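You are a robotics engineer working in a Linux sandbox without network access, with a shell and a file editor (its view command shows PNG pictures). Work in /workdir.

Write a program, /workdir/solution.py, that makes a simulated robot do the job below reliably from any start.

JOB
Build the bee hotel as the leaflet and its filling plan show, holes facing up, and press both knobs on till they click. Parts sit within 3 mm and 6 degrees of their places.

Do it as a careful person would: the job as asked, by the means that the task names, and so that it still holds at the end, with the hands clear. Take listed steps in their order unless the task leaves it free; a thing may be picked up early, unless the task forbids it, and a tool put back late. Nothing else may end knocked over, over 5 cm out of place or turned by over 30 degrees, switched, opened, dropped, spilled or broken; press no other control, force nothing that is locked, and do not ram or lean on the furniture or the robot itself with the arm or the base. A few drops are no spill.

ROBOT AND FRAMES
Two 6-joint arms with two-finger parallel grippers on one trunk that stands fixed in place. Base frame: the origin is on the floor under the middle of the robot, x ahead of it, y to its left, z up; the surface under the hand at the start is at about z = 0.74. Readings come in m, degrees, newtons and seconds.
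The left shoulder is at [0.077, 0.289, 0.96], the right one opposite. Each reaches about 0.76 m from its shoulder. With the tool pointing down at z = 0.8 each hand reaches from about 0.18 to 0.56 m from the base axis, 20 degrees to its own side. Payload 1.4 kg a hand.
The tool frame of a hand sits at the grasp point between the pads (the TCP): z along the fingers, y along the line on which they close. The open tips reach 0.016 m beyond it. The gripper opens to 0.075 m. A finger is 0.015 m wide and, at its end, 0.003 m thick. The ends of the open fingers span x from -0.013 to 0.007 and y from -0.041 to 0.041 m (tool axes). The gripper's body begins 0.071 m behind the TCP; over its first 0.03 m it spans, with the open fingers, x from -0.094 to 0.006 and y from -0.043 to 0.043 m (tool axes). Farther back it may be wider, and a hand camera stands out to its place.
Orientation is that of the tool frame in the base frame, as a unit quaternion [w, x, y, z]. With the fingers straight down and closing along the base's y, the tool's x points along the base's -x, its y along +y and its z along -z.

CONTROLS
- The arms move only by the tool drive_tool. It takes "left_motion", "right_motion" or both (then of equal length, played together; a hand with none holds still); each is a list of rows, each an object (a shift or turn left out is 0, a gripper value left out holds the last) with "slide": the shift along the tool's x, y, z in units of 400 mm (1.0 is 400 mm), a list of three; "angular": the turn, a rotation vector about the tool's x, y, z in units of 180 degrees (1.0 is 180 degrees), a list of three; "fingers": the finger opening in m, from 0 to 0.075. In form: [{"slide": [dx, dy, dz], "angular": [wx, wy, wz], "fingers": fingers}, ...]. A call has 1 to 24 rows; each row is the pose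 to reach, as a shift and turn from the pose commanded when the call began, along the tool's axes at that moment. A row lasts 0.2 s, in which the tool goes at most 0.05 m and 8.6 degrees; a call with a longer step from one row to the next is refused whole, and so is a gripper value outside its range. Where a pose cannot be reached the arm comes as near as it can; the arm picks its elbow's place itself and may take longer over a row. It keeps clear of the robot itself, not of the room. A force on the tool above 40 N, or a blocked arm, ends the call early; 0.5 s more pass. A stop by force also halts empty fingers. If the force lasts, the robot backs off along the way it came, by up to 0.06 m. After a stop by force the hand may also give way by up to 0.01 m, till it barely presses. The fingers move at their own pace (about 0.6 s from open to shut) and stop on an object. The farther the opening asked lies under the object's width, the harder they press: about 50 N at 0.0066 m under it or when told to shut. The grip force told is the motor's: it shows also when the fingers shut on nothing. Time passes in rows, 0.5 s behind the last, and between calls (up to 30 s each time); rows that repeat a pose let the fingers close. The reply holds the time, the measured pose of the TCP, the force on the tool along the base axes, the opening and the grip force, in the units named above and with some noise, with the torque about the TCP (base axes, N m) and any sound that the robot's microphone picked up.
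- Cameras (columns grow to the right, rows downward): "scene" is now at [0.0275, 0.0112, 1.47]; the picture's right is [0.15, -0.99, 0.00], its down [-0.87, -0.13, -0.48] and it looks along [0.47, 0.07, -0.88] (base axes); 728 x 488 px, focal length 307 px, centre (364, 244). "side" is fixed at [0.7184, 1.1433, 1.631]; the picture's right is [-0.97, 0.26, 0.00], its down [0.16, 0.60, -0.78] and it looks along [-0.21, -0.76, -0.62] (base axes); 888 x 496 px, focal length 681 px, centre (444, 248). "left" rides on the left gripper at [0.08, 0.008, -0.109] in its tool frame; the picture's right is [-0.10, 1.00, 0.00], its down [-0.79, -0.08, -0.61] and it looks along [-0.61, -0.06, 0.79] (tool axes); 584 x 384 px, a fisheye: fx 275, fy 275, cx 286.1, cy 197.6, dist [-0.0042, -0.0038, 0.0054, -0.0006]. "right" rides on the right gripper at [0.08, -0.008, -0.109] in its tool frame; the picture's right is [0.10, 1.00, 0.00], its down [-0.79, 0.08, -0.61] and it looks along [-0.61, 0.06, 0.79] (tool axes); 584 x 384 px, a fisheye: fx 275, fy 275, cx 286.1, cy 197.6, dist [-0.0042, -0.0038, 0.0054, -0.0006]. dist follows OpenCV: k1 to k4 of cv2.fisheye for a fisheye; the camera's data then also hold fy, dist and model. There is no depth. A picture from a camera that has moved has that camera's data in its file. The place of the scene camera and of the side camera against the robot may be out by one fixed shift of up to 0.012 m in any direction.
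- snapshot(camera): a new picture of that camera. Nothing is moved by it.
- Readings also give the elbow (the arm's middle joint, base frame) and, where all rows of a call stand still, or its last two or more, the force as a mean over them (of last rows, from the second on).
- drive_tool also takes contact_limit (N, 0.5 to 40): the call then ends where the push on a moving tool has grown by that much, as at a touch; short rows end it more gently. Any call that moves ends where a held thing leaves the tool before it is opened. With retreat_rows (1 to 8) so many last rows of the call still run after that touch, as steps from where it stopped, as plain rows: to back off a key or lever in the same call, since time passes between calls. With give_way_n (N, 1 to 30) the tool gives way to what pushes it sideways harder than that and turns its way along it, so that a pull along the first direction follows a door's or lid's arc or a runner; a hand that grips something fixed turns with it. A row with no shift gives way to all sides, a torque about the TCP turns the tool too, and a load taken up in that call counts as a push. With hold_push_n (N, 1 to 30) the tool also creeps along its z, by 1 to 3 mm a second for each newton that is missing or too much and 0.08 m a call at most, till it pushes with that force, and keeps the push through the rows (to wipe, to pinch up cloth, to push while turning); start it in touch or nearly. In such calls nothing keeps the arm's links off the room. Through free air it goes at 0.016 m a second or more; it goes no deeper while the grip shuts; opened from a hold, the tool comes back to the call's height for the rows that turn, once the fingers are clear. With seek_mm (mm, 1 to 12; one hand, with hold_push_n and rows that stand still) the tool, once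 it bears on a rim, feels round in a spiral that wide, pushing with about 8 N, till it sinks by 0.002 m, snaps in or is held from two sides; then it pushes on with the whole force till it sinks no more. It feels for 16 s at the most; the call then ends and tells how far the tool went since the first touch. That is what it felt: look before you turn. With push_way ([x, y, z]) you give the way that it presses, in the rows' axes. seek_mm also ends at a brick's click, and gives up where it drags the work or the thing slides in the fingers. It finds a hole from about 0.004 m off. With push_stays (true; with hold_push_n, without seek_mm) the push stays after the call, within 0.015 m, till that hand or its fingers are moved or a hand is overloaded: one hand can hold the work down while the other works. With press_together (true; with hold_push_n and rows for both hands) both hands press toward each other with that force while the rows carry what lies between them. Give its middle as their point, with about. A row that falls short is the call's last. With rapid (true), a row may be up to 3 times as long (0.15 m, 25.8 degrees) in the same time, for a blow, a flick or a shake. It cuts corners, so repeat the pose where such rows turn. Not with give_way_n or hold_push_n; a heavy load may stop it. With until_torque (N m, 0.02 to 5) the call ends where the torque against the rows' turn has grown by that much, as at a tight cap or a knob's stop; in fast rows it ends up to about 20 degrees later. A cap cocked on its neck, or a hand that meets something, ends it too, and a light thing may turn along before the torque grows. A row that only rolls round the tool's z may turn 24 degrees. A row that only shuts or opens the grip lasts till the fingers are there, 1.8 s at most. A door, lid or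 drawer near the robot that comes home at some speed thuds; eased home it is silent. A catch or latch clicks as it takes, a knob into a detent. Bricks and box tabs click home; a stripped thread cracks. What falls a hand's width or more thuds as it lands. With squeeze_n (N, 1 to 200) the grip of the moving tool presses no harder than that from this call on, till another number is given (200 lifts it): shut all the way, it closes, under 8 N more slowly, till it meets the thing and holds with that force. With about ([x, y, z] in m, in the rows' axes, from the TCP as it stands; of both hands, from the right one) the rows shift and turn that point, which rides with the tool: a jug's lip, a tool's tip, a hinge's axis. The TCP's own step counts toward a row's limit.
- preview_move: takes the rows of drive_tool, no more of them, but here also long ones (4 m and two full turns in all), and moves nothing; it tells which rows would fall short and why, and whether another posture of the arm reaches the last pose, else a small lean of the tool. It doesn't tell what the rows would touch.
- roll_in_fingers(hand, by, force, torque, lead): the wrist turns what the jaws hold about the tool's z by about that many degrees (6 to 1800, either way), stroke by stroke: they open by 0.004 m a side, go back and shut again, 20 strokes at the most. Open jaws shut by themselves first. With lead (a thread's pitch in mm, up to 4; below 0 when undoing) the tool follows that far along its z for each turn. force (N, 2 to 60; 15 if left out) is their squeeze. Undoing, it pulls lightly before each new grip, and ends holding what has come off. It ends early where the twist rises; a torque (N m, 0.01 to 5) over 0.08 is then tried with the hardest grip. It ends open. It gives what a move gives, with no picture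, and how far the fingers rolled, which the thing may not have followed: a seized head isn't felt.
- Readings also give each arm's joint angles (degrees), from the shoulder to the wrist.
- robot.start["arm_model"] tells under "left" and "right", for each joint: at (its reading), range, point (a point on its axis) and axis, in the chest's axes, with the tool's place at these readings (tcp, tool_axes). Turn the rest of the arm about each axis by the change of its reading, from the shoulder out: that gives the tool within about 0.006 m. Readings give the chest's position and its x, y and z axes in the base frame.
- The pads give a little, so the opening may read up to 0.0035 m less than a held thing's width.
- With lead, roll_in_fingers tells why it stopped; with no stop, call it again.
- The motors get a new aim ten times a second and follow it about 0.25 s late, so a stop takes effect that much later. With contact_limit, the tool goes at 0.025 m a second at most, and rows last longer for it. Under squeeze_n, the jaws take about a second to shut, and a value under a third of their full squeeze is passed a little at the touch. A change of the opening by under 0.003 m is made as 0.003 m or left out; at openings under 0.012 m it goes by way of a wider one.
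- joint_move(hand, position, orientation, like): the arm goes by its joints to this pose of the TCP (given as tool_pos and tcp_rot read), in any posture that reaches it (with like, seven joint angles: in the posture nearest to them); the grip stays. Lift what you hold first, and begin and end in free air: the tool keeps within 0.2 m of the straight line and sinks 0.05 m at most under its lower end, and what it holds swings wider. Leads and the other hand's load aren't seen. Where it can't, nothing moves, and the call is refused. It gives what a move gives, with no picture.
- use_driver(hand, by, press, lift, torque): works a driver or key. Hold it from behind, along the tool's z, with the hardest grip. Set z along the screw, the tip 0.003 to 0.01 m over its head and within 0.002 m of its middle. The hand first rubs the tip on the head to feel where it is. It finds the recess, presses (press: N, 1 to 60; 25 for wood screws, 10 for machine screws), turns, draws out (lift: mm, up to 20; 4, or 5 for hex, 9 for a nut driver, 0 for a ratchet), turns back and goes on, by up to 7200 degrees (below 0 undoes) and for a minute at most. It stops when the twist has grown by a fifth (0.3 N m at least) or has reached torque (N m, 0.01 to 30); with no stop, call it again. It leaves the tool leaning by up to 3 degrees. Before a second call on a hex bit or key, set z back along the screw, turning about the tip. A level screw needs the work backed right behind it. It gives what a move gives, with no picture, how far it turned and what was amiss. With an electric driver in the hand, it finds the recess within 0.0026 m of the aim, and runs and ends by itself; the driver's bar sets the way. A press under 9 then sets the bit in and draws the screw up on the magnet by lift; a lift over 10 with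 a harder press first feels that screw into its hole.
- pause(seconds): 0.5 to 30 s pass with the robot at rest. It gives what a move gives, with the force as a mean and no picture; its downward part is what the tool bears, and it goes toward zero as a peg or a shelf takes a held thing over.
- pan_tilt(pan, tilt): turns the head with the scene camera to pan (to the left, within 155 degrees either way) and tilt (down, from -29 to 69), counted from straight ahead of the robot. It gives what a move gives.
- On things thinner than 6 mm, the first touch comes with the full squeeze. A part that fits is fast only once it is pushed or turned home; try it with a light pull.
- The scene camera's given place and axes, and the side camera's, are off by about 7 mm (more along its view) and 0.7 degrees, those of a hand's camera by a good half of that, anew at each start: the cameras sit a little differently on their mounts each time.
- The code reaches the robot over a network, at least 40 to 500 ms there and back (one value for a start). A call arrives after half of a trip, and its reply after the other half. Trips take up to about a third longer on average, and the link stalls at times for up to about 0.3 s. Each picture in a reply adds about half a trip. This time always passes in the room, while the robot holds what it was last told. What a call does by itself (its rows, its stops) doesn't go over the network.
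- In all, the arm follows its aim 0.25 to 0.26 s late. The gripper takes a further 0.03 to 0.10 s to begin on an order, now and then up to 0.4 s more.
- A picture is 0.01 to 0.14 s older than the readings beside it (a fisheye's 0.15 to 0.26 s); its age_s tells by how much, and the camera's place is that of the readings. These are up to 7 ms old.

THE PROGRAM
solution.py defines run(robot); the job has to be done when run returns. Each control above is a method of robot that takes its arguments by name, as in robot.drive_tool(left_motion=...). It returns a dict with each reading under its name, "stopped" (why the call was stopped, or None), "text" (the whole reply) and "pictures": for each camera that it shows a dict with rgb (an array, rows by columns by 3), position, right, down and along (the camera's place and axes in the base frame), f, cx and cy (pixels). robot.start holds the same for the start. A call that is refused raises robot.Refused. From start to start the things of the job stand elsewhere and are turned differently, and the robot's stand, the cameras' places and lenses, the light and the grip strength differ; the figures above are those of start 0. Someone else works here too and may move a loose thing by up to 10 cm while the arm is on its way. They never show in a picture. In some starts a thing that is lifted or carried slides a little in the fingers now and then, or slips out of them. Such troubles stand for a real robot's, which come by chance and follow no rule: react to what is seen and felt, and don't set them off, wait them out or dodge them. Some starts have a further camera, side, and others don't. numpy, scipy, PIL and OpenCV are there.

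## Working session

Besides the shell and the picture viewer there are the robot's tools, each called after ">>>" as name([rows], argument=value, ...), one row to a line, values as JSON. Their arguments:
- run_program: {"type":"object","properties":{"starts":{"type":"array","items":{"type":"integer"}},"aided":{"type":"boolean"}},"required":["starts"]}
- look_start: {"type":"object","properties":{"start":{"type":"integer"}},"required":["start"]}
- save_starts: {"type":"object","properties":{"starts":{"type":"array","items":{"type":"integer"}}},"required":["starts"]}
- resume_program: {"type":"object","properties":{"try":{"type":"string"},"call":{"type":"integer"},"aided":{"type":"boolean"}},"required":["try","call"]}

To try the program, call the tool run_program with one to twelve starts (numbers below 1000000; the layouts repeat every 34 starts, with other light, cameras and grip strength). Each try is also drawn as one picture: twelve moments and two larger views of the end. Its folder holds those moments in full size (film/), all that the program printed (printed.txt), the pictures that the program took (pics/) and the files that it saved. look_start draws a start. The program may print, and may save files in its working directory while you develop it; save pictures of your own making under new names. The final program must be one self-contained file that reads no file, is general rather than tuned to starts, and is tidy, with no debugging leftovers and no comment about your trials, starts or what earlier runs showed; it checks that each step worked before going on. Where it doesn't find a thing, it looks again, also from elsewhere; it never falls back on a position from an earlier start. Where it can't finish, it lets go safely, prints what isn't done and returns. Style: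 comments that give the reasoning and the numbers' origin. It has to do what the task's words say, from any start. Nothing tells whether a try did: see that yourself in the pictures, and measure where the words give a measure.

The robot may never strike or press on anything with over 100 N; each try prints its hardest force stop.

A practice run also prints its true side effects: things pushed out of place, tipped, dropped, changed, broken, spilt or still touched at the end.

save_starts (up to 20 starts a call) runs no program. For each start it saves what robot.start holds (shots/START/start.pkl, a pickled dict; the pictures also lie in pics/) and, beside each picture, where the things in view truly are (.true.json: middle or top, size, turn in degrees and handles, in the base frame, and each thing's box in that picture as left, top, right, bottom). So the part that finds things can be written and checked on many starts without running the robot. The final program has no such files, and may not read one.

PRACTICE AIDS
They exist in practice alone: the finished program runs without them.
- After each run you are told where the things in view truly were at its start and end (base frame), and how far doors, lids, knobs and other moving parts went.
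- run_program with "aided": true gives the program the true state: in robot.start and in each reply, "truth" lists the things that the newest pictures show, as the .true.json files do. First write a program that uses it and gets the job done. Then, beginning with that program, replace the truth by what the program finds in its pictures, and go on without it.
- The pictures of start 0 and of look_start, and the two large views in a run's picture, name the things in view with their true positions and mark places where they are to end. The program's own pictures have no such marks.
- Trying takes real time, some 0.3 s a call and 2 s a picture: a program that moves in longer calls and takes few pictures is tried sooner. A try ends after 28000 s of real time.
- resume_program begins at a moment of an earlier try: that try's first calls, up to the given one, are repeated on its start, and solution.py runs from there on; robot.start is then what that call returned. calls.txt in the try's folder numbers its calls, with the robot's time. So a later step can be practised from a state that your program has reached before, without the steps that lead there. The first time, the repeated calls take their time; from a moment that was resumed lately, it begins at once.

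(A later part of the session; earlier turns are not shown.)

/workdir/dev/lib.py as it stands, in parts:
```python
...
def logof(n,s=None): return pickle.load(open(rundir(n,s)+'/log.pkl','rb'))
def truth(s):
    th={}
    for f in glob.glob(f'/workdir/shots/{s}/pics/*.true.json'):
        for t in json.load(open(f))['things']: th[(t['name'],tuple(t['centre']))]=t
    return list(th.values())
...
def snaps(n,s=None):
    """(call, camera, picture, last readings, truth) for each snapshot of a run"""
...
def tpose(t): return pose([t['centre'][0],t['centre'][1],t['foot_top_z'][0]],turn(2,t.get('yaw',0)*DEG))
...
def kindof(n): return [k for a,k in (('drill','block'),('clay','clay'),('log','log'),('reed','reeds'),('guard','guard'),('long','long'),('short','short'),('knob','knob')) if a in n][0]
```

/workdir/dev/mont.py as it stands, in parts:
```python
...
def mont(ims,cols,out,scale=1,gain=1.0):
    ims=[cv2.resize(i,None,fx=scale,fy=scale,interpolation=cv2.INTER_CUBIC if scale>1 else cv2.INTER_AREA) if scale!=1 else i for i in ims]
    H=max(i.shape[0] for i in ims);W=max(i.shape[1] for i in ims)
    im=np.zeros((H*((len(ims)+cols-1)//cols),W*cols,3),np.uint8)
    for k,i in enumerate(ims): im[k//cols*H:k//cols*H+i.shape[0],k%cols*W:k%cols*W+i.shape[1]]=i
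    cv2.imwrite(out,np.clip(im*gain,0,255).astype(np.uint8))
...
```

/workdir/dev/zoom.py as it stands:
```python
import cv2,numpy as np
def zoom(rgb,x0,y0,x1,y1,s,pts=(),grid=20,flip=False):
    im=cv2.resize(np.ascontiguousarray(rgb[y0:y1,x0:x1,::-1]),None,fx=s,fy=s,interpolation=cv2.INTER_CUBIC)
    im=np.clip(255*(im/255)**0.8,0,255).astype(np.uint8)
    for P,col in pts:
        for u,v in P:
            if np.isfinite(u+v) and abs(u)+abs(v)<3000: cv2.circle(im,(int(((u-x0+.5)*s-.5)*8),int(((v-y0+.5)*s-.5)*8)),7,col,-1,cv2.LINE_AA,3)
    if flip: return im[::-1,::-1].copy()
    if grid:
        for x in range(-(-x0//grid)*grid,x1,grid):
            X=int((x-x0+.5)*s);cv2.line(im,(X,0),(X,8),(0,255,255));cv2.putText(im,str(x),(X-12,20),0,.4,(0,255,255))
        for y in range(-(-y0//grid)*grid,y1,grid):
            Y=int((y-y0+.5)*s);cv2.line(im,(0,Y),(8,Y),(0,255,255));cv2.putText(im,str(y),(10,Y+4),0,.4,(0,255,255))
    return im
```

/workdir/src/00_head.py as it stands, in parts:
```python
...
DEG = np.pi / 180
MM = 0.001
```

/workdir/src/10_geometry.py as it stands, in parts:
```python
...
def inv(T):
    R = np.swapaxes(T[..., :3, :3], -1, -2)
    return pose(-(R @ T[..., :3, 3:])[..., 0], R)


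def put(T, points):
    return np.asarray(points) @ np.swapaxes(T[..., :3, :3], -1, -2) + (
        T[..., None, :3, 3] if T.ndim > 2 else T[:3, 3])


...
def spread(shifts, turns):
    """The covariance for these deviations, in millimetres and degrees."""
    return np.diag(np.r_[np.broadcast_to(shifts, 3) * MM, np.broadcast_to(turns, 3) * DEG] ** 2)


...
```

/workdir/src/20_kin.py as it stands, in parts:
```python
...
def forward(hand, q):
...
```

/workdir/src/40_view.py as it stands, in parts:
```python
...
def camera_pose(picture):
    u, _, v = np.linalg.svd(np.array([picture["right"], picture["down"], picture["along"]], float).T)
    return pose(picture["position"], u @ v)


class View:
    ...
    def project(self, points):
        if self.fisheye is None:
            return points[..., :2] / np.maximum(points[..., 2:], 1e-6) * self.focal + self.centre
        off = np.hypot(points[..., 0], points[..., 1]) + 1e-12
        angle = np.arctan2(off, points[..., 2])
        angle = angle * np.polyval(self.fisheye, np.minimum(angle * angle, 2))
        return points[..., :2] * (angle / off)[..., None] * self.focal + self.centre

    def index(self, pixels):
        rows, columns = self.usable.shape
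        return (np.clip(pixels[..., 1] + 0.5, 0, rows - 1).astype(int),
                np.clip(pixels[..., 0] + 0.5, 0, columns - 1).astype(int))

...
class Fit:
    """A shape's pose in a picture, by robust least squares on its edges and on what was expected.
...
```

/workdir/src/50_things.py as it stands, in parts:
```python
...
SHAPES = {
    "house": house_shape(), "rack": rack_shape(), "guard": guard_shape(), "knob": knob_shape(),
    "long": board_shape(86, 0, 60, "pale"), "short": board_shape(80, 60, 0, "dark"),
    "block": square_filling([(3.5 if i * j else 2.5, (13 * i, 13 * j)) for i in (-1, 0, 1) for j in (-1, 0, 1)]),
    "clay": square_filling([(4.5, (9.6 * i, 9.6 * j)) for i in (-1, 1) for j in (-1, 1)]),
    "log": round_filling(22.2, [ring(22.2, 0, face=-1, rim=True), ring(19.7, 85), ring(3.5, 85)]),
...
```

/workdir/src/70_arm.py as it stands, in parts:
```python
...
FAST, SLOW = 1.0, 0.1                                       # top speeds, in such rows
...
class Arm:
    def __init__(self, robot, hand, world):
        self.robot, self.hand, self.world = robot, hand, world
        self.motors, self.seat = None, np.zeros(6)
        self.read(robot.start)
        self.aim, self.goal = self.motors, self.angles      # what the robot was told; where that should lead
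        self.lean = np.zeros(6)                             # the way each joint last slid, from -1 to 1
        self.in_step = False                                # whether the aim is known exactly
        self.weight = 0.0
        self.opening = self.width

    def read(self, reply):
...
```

```bash
cd /workdir && cat dev/lib.py dev/rec.py dev/mk.sh dev/collect2.py dev/mont.py
```

```text
# dev helpers on top of the src modules
import glob,pickle,json,time,sys,os
for _f in sorted(glob.glob('/workdir/src/*.py')): exec(compile(open(_f).read(),_f,'exec'))
exec(open('/workdir/dev/zoom.py').read())
sys.path.insert(0,'/workdir/dev'); from mont import mont
from scipy.spatial import cKDTree
np.set_printoptions(precision=4,suppress=True,linewidth=170)
def rundir(n,s=None): return glob.glob(f'/workdir/runs/{n:03d}_start{"*" if s is None else s}')[0]
def logof(n,s=None): return pickle.load(open(rundir(n,s)+'/log.pkl','rb'))
def truth(s):
    th={}
    for f in glob.glob(f'/workdir/shots/{s}/pics/*.true.json'):
        for t in json.load(open(f))['things']: th[(t['name'],tuple(t['centre']))]=t
    return list(th.values())
def shot(s): return pickle.load(open(f'/workdir/shots/{s}/start.pkl','rb'))
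def snaps(n,s=None):
    """(call, camera, picture, last readings, truth) for each snapshot of a run"""
    L=logof(n,s);d=rundir(n,s);out=[]
    if 'tag' in L[0]:
        for i,e in enumerate(L):
            if 'left_width' in e: rd=e
            if i and e['pics']:
                for c,p in e['pics'].items(): out.append((i,c,p,rd,e.get('truth')))
        return out
    F=sorted((f for f in glob.glob(d+'/pics/*.png') if not os.path.basename(f).startswith('000')),key=lambda f:int(os.path.basename(f).split('_')[0]))
    for i,e in enumerate(L):
        if 'rep' not in e: continue
        if 'left_width' in e['rep']: rd=e['rep']
        if e['name']=='snapshot':
            for c,p in e['rep']['pictures'].items():
                f=F.pop(0) if F else None
                if f and c in f: out.append((i,c,dict(p,rgb=cv2.imread(f)[...,::-1].copy()),rd,e['rep'].get('truth')))
    return out
def toolof(rd,h):
    w,x,y,z=rd[h+'_tcp_rot'];return pose(rd[h+'_tool_pos'],Rotation.from_quat([x,y,z,w]).as_matrix())
def tpose(t): return pose([t['centre'][0],t['centre'][1],t['foot_top_z'][0]],turn(2,t.get('yaw',0)*DEG))
def over(view,fits,s=1.5,crop=None,flip=True):
    P=[(f.pixels[f.on_edge],(0,255,0)) for f in fits if hasattr(f,'pixels')]+[(f.pixels[~f.on_edge],(0,0,255)) for f in fits if hasattr(f,'pixels')]
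    H,W=view.usable.shape;b=(0,0,W,H)
    if crop:
        px=np.vstack([p for p,_ in P]);c=(px.min(0)+px.max(0))/2;r=np.ptp(px,axis=0).max()/2+8;s=crop/2/r
        b=(max(0,int(c[0]-r)),max(0,int(c[1]-r)),min(W,int(c[0]+r)),min(H,int(c[1]+r)))
    return zoom(np.clip(view.image,0,255).astype(np.uint8),*b,s,P,0,flip and view.fisheye is not None)
def bundle(build,P,views,free,plan=(3,3,2,2,1.5,1,1,1),prior=2.):
    """views: [[(view,arg,screens)],T,T0,C]; build(P,arg)->Shape; parameters in mm"""
    P=dict(P);P0=dict(P);n=len(free)
    for sig in plan:
        H=np.eye(n)/prior**2;b=np.array([P0[k]-P[k] for k in free])/prior**2;st=[];qs=[];cache={}
        for grp,T,T0,C in views:
            W0=np.linalg.inv(C);A=W0.copy();B=np.zeros((6,n));a=W0@motion_of(inv(T)@T0)
            for view,arg,scr in grp:
                if arg not in cache: cache[arg]=[build(P,arg)]+[build({**P,k:P[k]+0.01},arg) for k in free]
                M=cache[arg];X,D=view.showing(M[0],T,scr)
                if len(X)<8: continue
                uv,nn,J=view.linearised(T,X,D);J=(nn[:,None]@J)[:,0];r,g=view.nearest_edges(uv,nn,sig);w=g**2/(g**2+36)/(1+(r/(0.8*sig))**2)**2
                qs.append(np.mean((abs(r)<1)&(g>4)));K=[]
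                for m in M[1:]:
                    Y=m.outline(inv(T)[:3,3])[0];d,i=cKDTree(Y).query(X);K.append(((Y[i]-X)*J[:,:3]).sum(1)/0.01*(d<1e-4))
                K=np.array(K).T;A+=J.T@(J*w[:,None]);B+=J.T@(K*w[:,None]);a+=J.T@(w*r);H+=K.T@(K*w[:,None]);b+=K.T@(w*r)
            Ai=np.linalg.inv(A);H-=B.T@Ai@B;b-=B.T@Ai@a;st.append((Ai,a,B))
        d=np.linalg.solve(H,b)
        for k,x in zip(free,d):P[k]+=x
        for v,s in zip(views,st): v[1]=v[1]@motion(s[0]@(s[1]-s[2]@d))
    sd=np.sqrt(np.diag(np.linalg.inv(H)))
    print('q %.3f'%np.mean(qs),' '.join(f'{k}={P[k]:.2f}({s:.2f})' for k,s in zip(free,sd)))
    return P
def kindof(n): return [k for a,k in (('drill','block'),('clay','clay'),('log','log'),('reed','reeds'),('guard','guard'),('long','long'),('short','short'),('knob','knob')) if a in n][0]


# ---- development only: records every call for offline replay
import pickle as _pk, traceback as _tb, time as _tm
class _Rec:
    def __init__(s, robot):
        s.r = robot; s.start = robot.start; s.Refused = robot.Refused; s.log = []; s.add('start', {}, robot.start); s.t0=_tm.time()
    def add(s, name, kw, rep):
        d = dict(rep); d['pictures'] = {c: {k: v for k, v in p.items() if k != 'rgb'} for c, p in rep.get('pictures', {}).items()}
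        s.log.append(dict(name=name, kw=kw, rep=d))
    def __getattr__(s, name):
        f = getattr(s.r, name)
        def call(**kw):
            try: rep = f(**kw)
            except s.Refused as e:
                s.log.append(dict(name=name, kw=kw, refused=str(e))); raise
            s.add(name, kw, rep); return rep
        return call
_run = run
_REC = None
def run(robot):
    global _REC
    _REC = rec = _Rec(robot)
    try: _run(rec)
    finally:
        _pk.dump(rec.log, open('log.pkl', 'wb'))
#!/bin/bash
# mk.sh [extra dev files]: builds solution.py with the recorder
cd /workdir; cat src/*.py "$@" dev/rec.py > solution.py; python3 -c "import ast;ast.parse(open('solution.py').read())"
def run(robot):
    world=Map();arms={h:Arm(robot,h,world) for h in SIDE};rng=np.random.default_rng(int(abs(robot.start['left_tool_pos'][0])*1e4))
    park=lambda h:np.array([100*SIDE[h],-10,5,-10,0,0])*DEG
    def go(a,way,**k):
        q0=a.angles;ok=a.follow(way,**k);robot.log[-1].update(hand=a.hand,goal=a.goal,aim=a.aim,q=a.angles,dir=a.lean,d=a.goal-q0,top=k.get('top',1))
        if not ok: print('short',a.hand,a.reply['stopped'])
    for h,a in arms.items():
        go(a,np.linspace(a.angles,park(h),20));a.synchronise()
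        if not a.in_step: print('no sync')
    robot.pan_tilt(pan=0,tilt=66)
    robot.snapshot(camera='scene')
    for h,a in arms.items():
        T=pose([.40,.2*SIDE[h],.98],tool_turned(-rng.uniform(10,50)*DEG*SIDE[h],rng.uniform(8,25)*DEG))
        go(a,np.linspace(a.angles,a.angles_for(T),20));robot.snapshot(camera=h)
        for k in range(3):
            d=np.r_[rng.normal(size=2)*.003,-.02 if k!=1 else 0];T2=shifted(T,d)
            go(a,[a.angles_for(blend(T,T2,t)) for t in np.linspace(0,1,5)[1:]],top=SLOW);T=T2
        if h=='left':
            rep=robot.preview_move(left_motion=[{'slide':[0,0,.1]},{'slide':[0,0,.1],'angular':[0,0,.9]},{'slide':[2,0,0]}]);robot.log[-1]['keys']=list(rep)
        go(a,np.linspace(a.angles,park(h),20))
import sys,cv2,numpy as np,glob
def mont(ims,cols,out,scale=1,gain=1.0):
    ims=[cv2.resize(i,None,fx=scale,fy=scale,interpolation=cv2.INTER_CUBIC if scale>1 else cv2.INTER_AREA) if scale!=1 else i for i in ims]
    H=max(i.shape[0] for i in ims);W=max(i.shape[1] for i in ims)
    im=np.zeros((H*((len(ims)+cols-1)//cols),W*cols,3),np.uint8)
    for k,i in enumerate(ims): im[k//cols*H:k//cols*H+i.shape[0],k%cols*W:k%cols*W+i.shape[1]]=i
    cv2.imwrite(out,np.clip(im*gain,0,255).astype(np.uint8))
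if __name__=='__main__':
    run=sorted(glob.glob(f'runs/{sys.argv[1]}')+glob.glob(f'runs/{sys.argv[1]}_*'))[0]; ns=eval(sys.argv[2]); cols=int(sys.argv[3]); sc=float(sys.argv[4]) if len(sys.argv)>4 else 1
    ims=[]
    for n in ns:
        for f in sorted(glob.glob(f'{run}/pics/{n:03d}_*.png')):
            i=cv2.imread(f)
            if 'left' in f or 'right' in f: i=i[::-1,::-1].copy()
            i=np.clip(255*(i/255)**0.75,0,255).astype(np.uint8)
            cv2.putText(i,str(n),(2,16),0,0.55,(0,255,255),1); ims.append(i)
    mont(ims,cols,'tmp/a.png',sc)
```

View /workdir/start0/pics/000_scene.png

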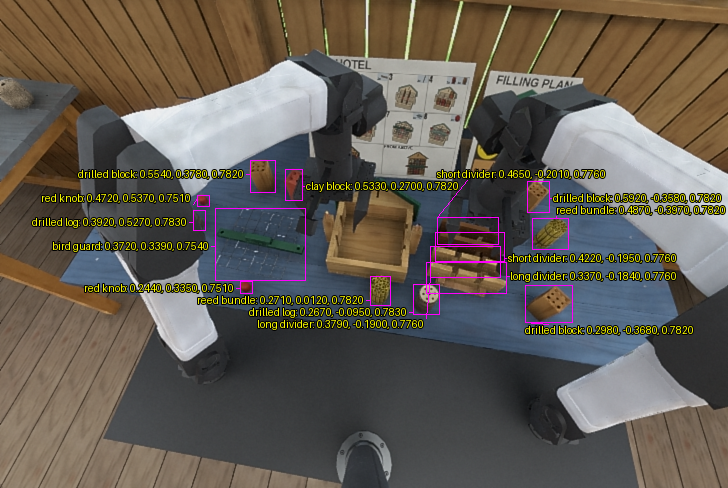

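```bash
cd /workdir && sed -i 's/        self.opening = self.width$/        self.opening = min(self.width, 0.075)/' src/70_arm.py && cat > tmp/a10.py <<'E'
exec(open('/workdir/dev/lib.py').read())
errs=[];
for s in [34,35,36,38,39,42,44,45]:
    L=logof(10,s)
    for e in L:
        if 'goal' in e:
            h=e['hand'];d=forward(h,e['q'])[:3,3]-forward(h,e['goal'])[:3,3]
            errs.append((e['top'],d*1000,(e['q']-e['goal'])/DEG,e['dir'],e['d']/DEG))
for top in (1,SLOW):
    E=[e for e in errs if e[0]==top]
    D=np.array([e[1] for e in E]);Q=np.array([e[2] for e in E]);S=np.array([e[3] for e in E])
    print(top,len(E),'tcp mean',D.mean(0),'sd',D.std(0));print(' q*dir mean',(Q*S).mean(0),'sd',(Q).std(0))
for e in errs[:14]: print(e[0],e[1].round(1),e[2].round(2),e[4].round(1))
L=logof(10,34)
for e in L:
    if e['name']=='preview_move': print(e['keys'],e['rep']['text'])
print([(e['name'],e['rep'].get('time')) for e in L if 'rep' in e])
ims=[]
for s in [34,35,36,38,39,42]:
    for i,c,p,rd,tr in snaps(10,s):
        if c=='scene': ims.append(p['rgb'][...,::-1])
mont(ims,2,'tmp/a.png',1)
E
python3 tmp/a10.py
```

```text
1 48 tcp mean [-0.2747 -0.1708 -0.7906] sd [1.4991 1.301  1.9743]
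 q*dir mean [0.0077 0.1376 0.2025 0.1065 0.3436 0.0977] sd [0.149  0.2228 0.3865 0.2001 0.3983 0.1749]
0.1 48 tcp mean [-0.2766  0.0604 -0.6562] sd [0.688  0.7937 1.1236]
 q*dir mean [-0.0009  0.077  -0.091  -0.0543  0.0677 -0.0394] sd [0.1278 0.1622 0.2677 0.1963 0.1646 0.1776]
1 [-1.9 -3.2 -0.4] [ 0.25 -0.23  0.25  0.41  0.44 -0.22] [142.3 -23.3   5.8   3.3   0.8 -42.1]
1 [-2.6  1.6 -1.9] [-0.1  -0.01  0.44 -0.03 -0.78  0.28] [-116.2  -23.3    5.9    3.    -0.8   16. ]
1 [ 0.9 -1.3 -2.3] [ 0.03  0.28  0.15 -0.41 -0.38  0.01] [-116.7   30.   -14.9   -9.4   -0.9   -1. ]
0.1 [-0.4  0.  -1. ] [ 0.    0.08  0.13 -0.03 -0.06 -0.11] [-0.5  0.   4.  -4.   0.5  0.5]
0.1 [-1.   2.1 -1.9] [ 0.32  0.05  0.38 -0.02 -0.13 -0.17] [-0.4  0.3 -0.6  0.2  0.1  0.5]
0.1 [-0.6  0.4 -1.2] [ 0.05 -0.08  0.39 -0.25 -0.05 -0.05] [-0.8  0.1  3.9 -4.5  0.2  0.6]
1 [-0.9 -1.7 -1.1] [-0.27 -0.23  0.44 -0.04  0.73 -0.23] [117.8 -30.6   6.3  18.    0.   -0.2]
1 [-1.3  1.4 -2.4] [ 0.05  0.19  0.29 -0.08  0.46 -0.  ] [116.8  25.9  -9.8 -13.8   4.4  15.7]
0.1 [ 0.1  0.5 -0.8] [ 0.09  0.56 -0.57  0.51 -0.13 -0.39] [-0.5  0.6  3.3 -4.2 -0.4  0.4]
0.1 [0.6 0.7 0.1] [ 0.06  0.23 -0.32  0.15  0.03 -0.03] [-0.1 -1.2  1.4 -0.7  0.1  0.4]
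0.1 [-0.3 -0.5 -1.2] [-0.08  0.12  0.11 -0.04  0.04 -0.03] [-0.   0.4  4.1 -4.5 -0.   0. ]
1 [-1.9  1.1 -0.8] [-0.33 -0.1   0.27 -0.03 -0.28 -0.04] [-116.1  -26.7    1.2   22.7   -3.7  -16.4]
1 [0.6 0.9 0.8] [-0.13  0.3  -0.44  0.22 -0.1  -0.1 ] [ 79.5 -16.4  -2.9   3.9  -1.4  20. ]
1 [ 1.2  2.2 -3.1] [ 0.01 -0.09  0.77 -0.01  0.33  0.28] [-114.9  -21.5    3.6    3.2    0.3   14.6]
['stopped', 'text', 'left hand would fall short', 'truth', 'pictures'] left hand would fall short: row 2, 3 (row 2: joint 6 at its end (1 is at the shoulder); short by 0.003 m and 37.0 degrees; no clear posture reaches the last pose from here)
[('start', 0.0), ('drive_tool', 5.4), ('drive_tool', 7.4), ('joint_move', 8.2), ('drive_tool', 13.6), ('drive_tool', 15.0), ('joint_move', 15.8), ('pan_tilt', 17.0), ('snapshot', None), ('drive_tool', 22.6), ('drive_tool', 24.6), ('snapshot', None), ('drive_tool', 27.0), ('drive_tool', 28.4), ('drive_tool', 30.6), ('preview_move', None), ('drive_tool', 36.1), ('drive_tool', 38.1), ('drive_tool', 43.5), ('drive_tool', 46.0), ('snapshot', None), ('drive_tool', 48.3), ('drive_tool', 49.8), ('drive_tool', 52.2), ('drive_tool', 57.7), ('drive_tool', 60.1)]
```

View /workdir/tmp/a.png

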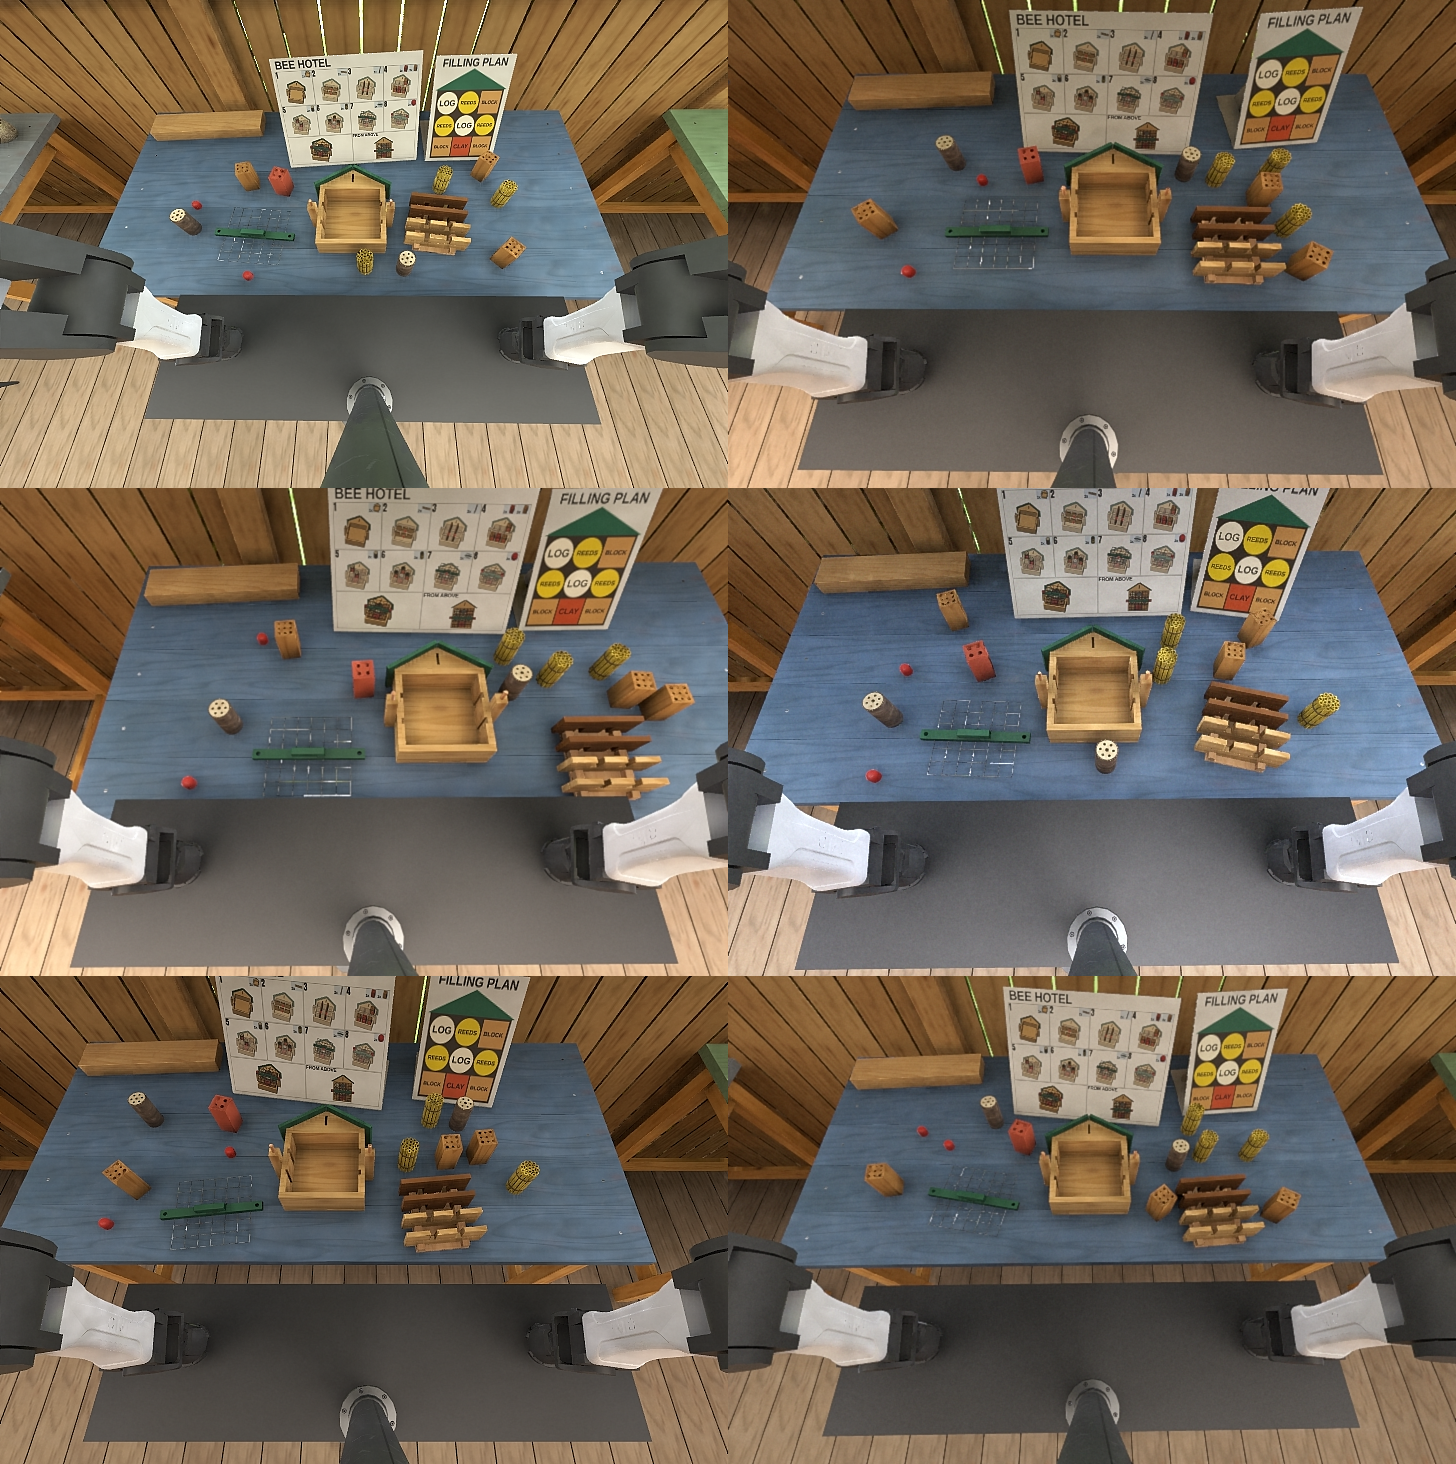

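```bash
cd /workdir && cat > tmp/col.py <<'E'
exec(open('/workdir/dev/lib.py').read())
data=[]
for n,ss in ((9,[2,3,5,9,22,23,25]),(10,[34,35,36,38,39,42,44,45])):
    for s in ss:
        i,c,p,rd,tr=[x for x in snaps(n,s) if x[1]=='scene'][0]
        data.append((s,p,truth(s%34)))
pickle.dump(data,open('tmp/scenes.pkl','wb'))
print([(s,round(p['f']),p['rgb'].shape[:2]) for s,p,_ in data])
print([sorted(set(t['name'] for t in data[0][2]))],[len(d[2]) for d in data])
S={}
for s,p,th in data:
    v=View(p);C=camera_pose(p)
    g=np.stack(np.meshgrid(np.arange(.25,.6,.02),np.arange(-.5,.5,.02),[.74]),-1).reshape(-1,3)
    col=v.image[v.index(v.project(put(inv(C),g)))];b=np.log(col[:,2]+1)-np.log(col[:,0]+1);blue=np.median(col[b>np.percentile(b,50)],0)
    L=np.log((v.image+6)/(blue+6));F=np.stack([L[...,0]-L[...,1],L[...,1]-L[...,2],L[...,1]],-1)
    print(s,blue.round(),end=' | ')
    S.setdefault('table',[]).append(F[v.index(v.project(put(inv(C),g)))][b>np.percentile(b,45)])
    ms=[]
    for t in th:
        try:k=kindof(t['name'])
        except: continue
        T=inv(C)@tpose(t);f=Fit(v,SHAPES[k],T,spread((6,6,3),.5));ms.append((k,round(f.match,1)))
        r=np.random.default_rng(0).uniform(-1,1,(60,3))
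        P={'knob':{'':r*[6,6,3]+[0,0,12]},'guard':{'':r*[110,6,0]+[0,0,12]},'long':{'':r*[80,3,0]+[0,0,60]},'short':{'':r*[75,3,0]+[0,0,60]}}.get(k,{'top':r*[13,13,0]+[0,0,85],'side':r*[12,12,8]+[0,0,10]})
        for nm,X in P.items(): S.setdefault(k+nm,[]).append(F[v.index(v.project(put(f.pose,X*MM)))])
    print(' '.join(f'{k[:2]}{m}' for k,m in ms))
for k,x in S.items():
    X=np.vstack(x);M=np.array([np.median(a,0) for a in x]);print(f'{k:10s}',np.median(X,0).round(2),'pix sd',(np.diff(np.percentile(X,[16,84],axis=0),axis=0)[0]/2).round(2),'obj sd',M.std(0).round(2))
E
python3 tmp/col.py
```

```text
[(2, 274, (488, 728)), (3, 313, (488, 728)), (5, 326, (488, 728)), (9, 376, (488, 728)), (22, 279, (488, 728)), (23, 337, (488, 728)), (25, 357, (488, 728)), (34, 276, (488, 728)), (35, 342, (488, 728)), (36, 364, (488, 728)), (38, 366, (488, 728)), (39, 332, (488, 728)), (42, 318, (488, 728)), (44, 283, (488, 728)), (45, 278, (488, 728))]
[['bird guard', 'clay block', 'drilled block', 'drilled log', 'long divider', 'red knob', 'reed bundle', 'short divider']] [16, 16, 16, 16, 16, 16, 16, 16, 16, 16, 16, 16, 16, 16, 16]
2 [66. 79. 94.] | lo0.9 sh0.9 lo0.9 sh0.9 bl1.0 cl1.0 bl0.9 re0.8 bl0.5 re0.9 bl0.6 re0.9 bl0.9 gu0.9 kn0.8 kn0.9
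3 [ 72.  88. 112.] | lo0.8 sh0.9 lo0.9 sh0.8 bl0.9 cl1.0 bl1.0 re0.9 bl0.6 re0.8 bl0.6 re0.8 bl0.8 gu1.0 kn0.8 kn1.0
5 [ 71.  83. 102.] | lo0.8 sh0.7 lo0.8 sh0.8 bl1.0 cl0.9 bl0.9 re0.8 bl0.4 re0.8 bl0.4 re0.9 bl0.9 gu0.9 kn0.3 kn0.6
9 [57. 67. 76.] | lo0.8 sh0.9 lo0.9 sh0.9 bl0.9 cl0.8 bl1.0 re0.9 bl0.3 re0.9 bl0.4 re0.9 bl1.0 gu0.9 kn0.9 kn1.0
22 [58. 70. 83.] | lo0.8 sh0.8 lo0.8 sh0.8 bl0.9 cl0.7 bl0.9 re0.9 bl0.6 re0.8 bl0.5 re0.9 bl0.9 gu0.9 kn1.0 kn1.0
23 [71. 84. 97.] | lo0.9 sh0.8 lo0.9 sh0.7 bl0.9 cl0.9 bl1.0 re0.9 bl0.5 re0.8 bl0.5 re1.0 bl0.9 gu1.0 kn0.9 kn0.9
25 [73. 86. 97.] | lo0.9 sh0.9 lo0.9 sh0.8 bl0.9 cl0.9 bl1.0 re0.9 bl0.6 re0.9 bl0.6 re0.9 bl1.0 gu0.9 kn0.9 kn1.0
34 [ 93. 113. 126.] | lo0.9 sh0.8 lo0.9 sh0.8 bl0.9 cl0.9 bl0.9 re0.9 bl0.6 re0.9 bl0.6 re1.0 bl0.8 gu0.8 kn0.5 kn0.7
35 [72. 82. 88.] | lo0.9 sh0.7 lo0.8 sh0.8 bl0.9 cl1.0 bl1.0 re0.9 bl0.6 re0.8 bl0.5 re0.9 bl0.9 gu1.0 kn0.9 kn1.0
36 [ 86. 101. 113.] | lo0.9 sh0.8 lo0.9 sh0.9 bl1.0 cl1.0 bl1.0 re0.8 bl0.5 re0.9 bl0.5 re0.9 bl0.9 gu1.0 kn0.9 kn1.0
38 [ 89. 109. 135.] | lo0.9 sh0.8 lo0.9 sh0.7 bl0.9 cl0.9 bl0.9 re0.9 bl0.5 re0.9 bl0.5 re0.9 bl0.9 gu1.0 kn0.7 kn0.8
39 [ 77.  89. 101.] | lo0.9 sh0.8 lo0.9 sh0.9 bl1.0 cl0.9 bl0.9 re0.9 bl0.5 re0.9 bl0.6 re0.9 bl1.0 gu0.9 kn1.0 kn1.0
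42 [ 78.  92. 105.] | lo0.8 sh0.8 lo0.8 sh0.8 bl0.9 cl0.8 bl0.9 re0.8 bl0.5 re0.9 bl0.5 re0.9 bl0.9 gu0.9 kn1.0 kn0.7
44 [62. 75. 83.] | lo0.8 sh0.7 lo0.7 sh0.8 bl0.9 cl0.8 bl0.9 re0.8 bl0.5 re0.8 bl0.5 re0.8 bl0.8 gu0.9 kn0.7 kn0.7
45 [ 87.  97. 111.] | lo0.9 sh0.7 lo0.9 sh0.8 bl0.9 cl0.9 bl0.9 re0.8 bl0.5 re0.9 bl0.5 re0.8 bl0.8 gu0.9 kn1.0 kn0.8
table      [ 0.    0.   -0.01] pix sd [0.02 0.02 0.13] obj sd [0.   0.   0.01]
long       [0.39 0.56 0.52] pix sd [0.04 0.05 0.24] obj sd [0.02 0.02 0.12]
short      [ 0.55  0.58 -0.08] pix sd [0.03 0.06 0.08] obj sd [0.04 0.03 0.12]
blocktop   [0.49 0.66 0.19] pix sd [0.14 0.19 0.3 ] obj sd [0.13 0.17 0.23]
blockside  [ 0.51  0.68 -0.35] pix sd [0.1  0.23 0.25] obj sd [0.09 0.2  0.2 ]
claytop    [ 0.88  0.44 -0.24] pix sd [0.11 0.05 0.33] obj sd [0.02 0.02 0.08]
clayside   [ 0.93  0.45 -0.55] pix sd [0.03 0.04 0.16] obj sd [0.03 0.03 0.1 ]
reedstop   [0.34 0.98 0.18] pix sd [0.02 0.14 0.16] obj sd [0.01 0.08 0.11]
reedsside  [ 0.37  0.98 -0.16] pix sd [0.03 0.12 0.22] obj sd [0.03 0.08 0.15]
guard      [-0.3   0.42 -0.1 ] pix sd [0.06 0.03 0.19] obj sd [0.04 0.02 0.05]
knob       [ 1.17  0.26 -0.48] pix sd [0.11 0.05 0.2 ] obj sd [0.29 0.07 0.17]
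```

```bash
cd /workdir && sed -i "s/(('drill','block'),('clay','clay'),('log','log'),/(('log','log'),('drill','block'),('clay','clay'),/" dev/lib.py && python3 tmp/col.py | tail -13 && cat > tmp/b.py <<'E'
exec(open('/workdir/dev/lib.py').read())
data=pickle.load(open('tmp/scenes.pkl','rb'))
ims=[]
for s,p,th in [data[i] for i in (0,3,4,6)]:
    ims.append(cv2.resize(p['rgb'][40:310,110:620,::-1],None,fx=1.5,fy=1.5,interpolation=cv2.INTER_CUBIC))
mont(ims,2,'tmp/a.png',1)
E
python3 tmp/b.py
```

```text
table      [ 0.    0.   -0.01] pix sd [0.02 0.02 0.13] obj sd [0.   0.   0.01]
long       [0.39 0.56 0.52] pix sd [0.04 0.05 0.24] obj sd [0.02 0.02 0.12]
short      [ 0.55  0.58 -0.08] pix sd [0.03 0.06 0.08] obj sd [0.04 0.03 0.12]
blocktop   [0.52 0.7  0.1 ] pix sd [0.03 0.06 0.17] obj sd [0.02 0.02 0.1 ]
blockside  [ 0.53  0.72 -0.25] pix sd [0.03 0.05 0.2 ] obj sd [0.02 0.04 0.16]
claytop    [ 0.88  0.44 -0.24] pix sd [0.11 0.05 0.33] obj sd [0.02 0.02 0.08]
clayside   [ 0.93  0.45 -0.55] pix sd [0.03 0.04 0.16] obj sd [0.03 0.03 0.1 ]
reedstop   [0.34 0.98 0.18] pix sd [0.02 0.14 0.16] obj sd [0.01 0.08 0.11]
reedsside  [ 0.37  0.98 -0.16] pix sd [0.03 0.12 0.22] obj sd [0.03 0.08 0.15]
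logtop     [0.27 0.37 0.55] pix sd [0.02 0.03 0.16] obj sd [0.01 0.02 0.1 ]
logside    [ 0.36  0.32 -0.53] pix sd [0.03 0.05 0.2 ] obj sd [0.04 0.06 0.13]
guard      [-0.3   0.42 -0.1 ] pix sd [0.06 0.03 0.19] obj sd [0.04 0.02 0.05]
knob       [ 1.17  0.26 -0.48] pix sd [0.11 0.05 0.2 ] obj sd [0.29 0.07 0.17]
```

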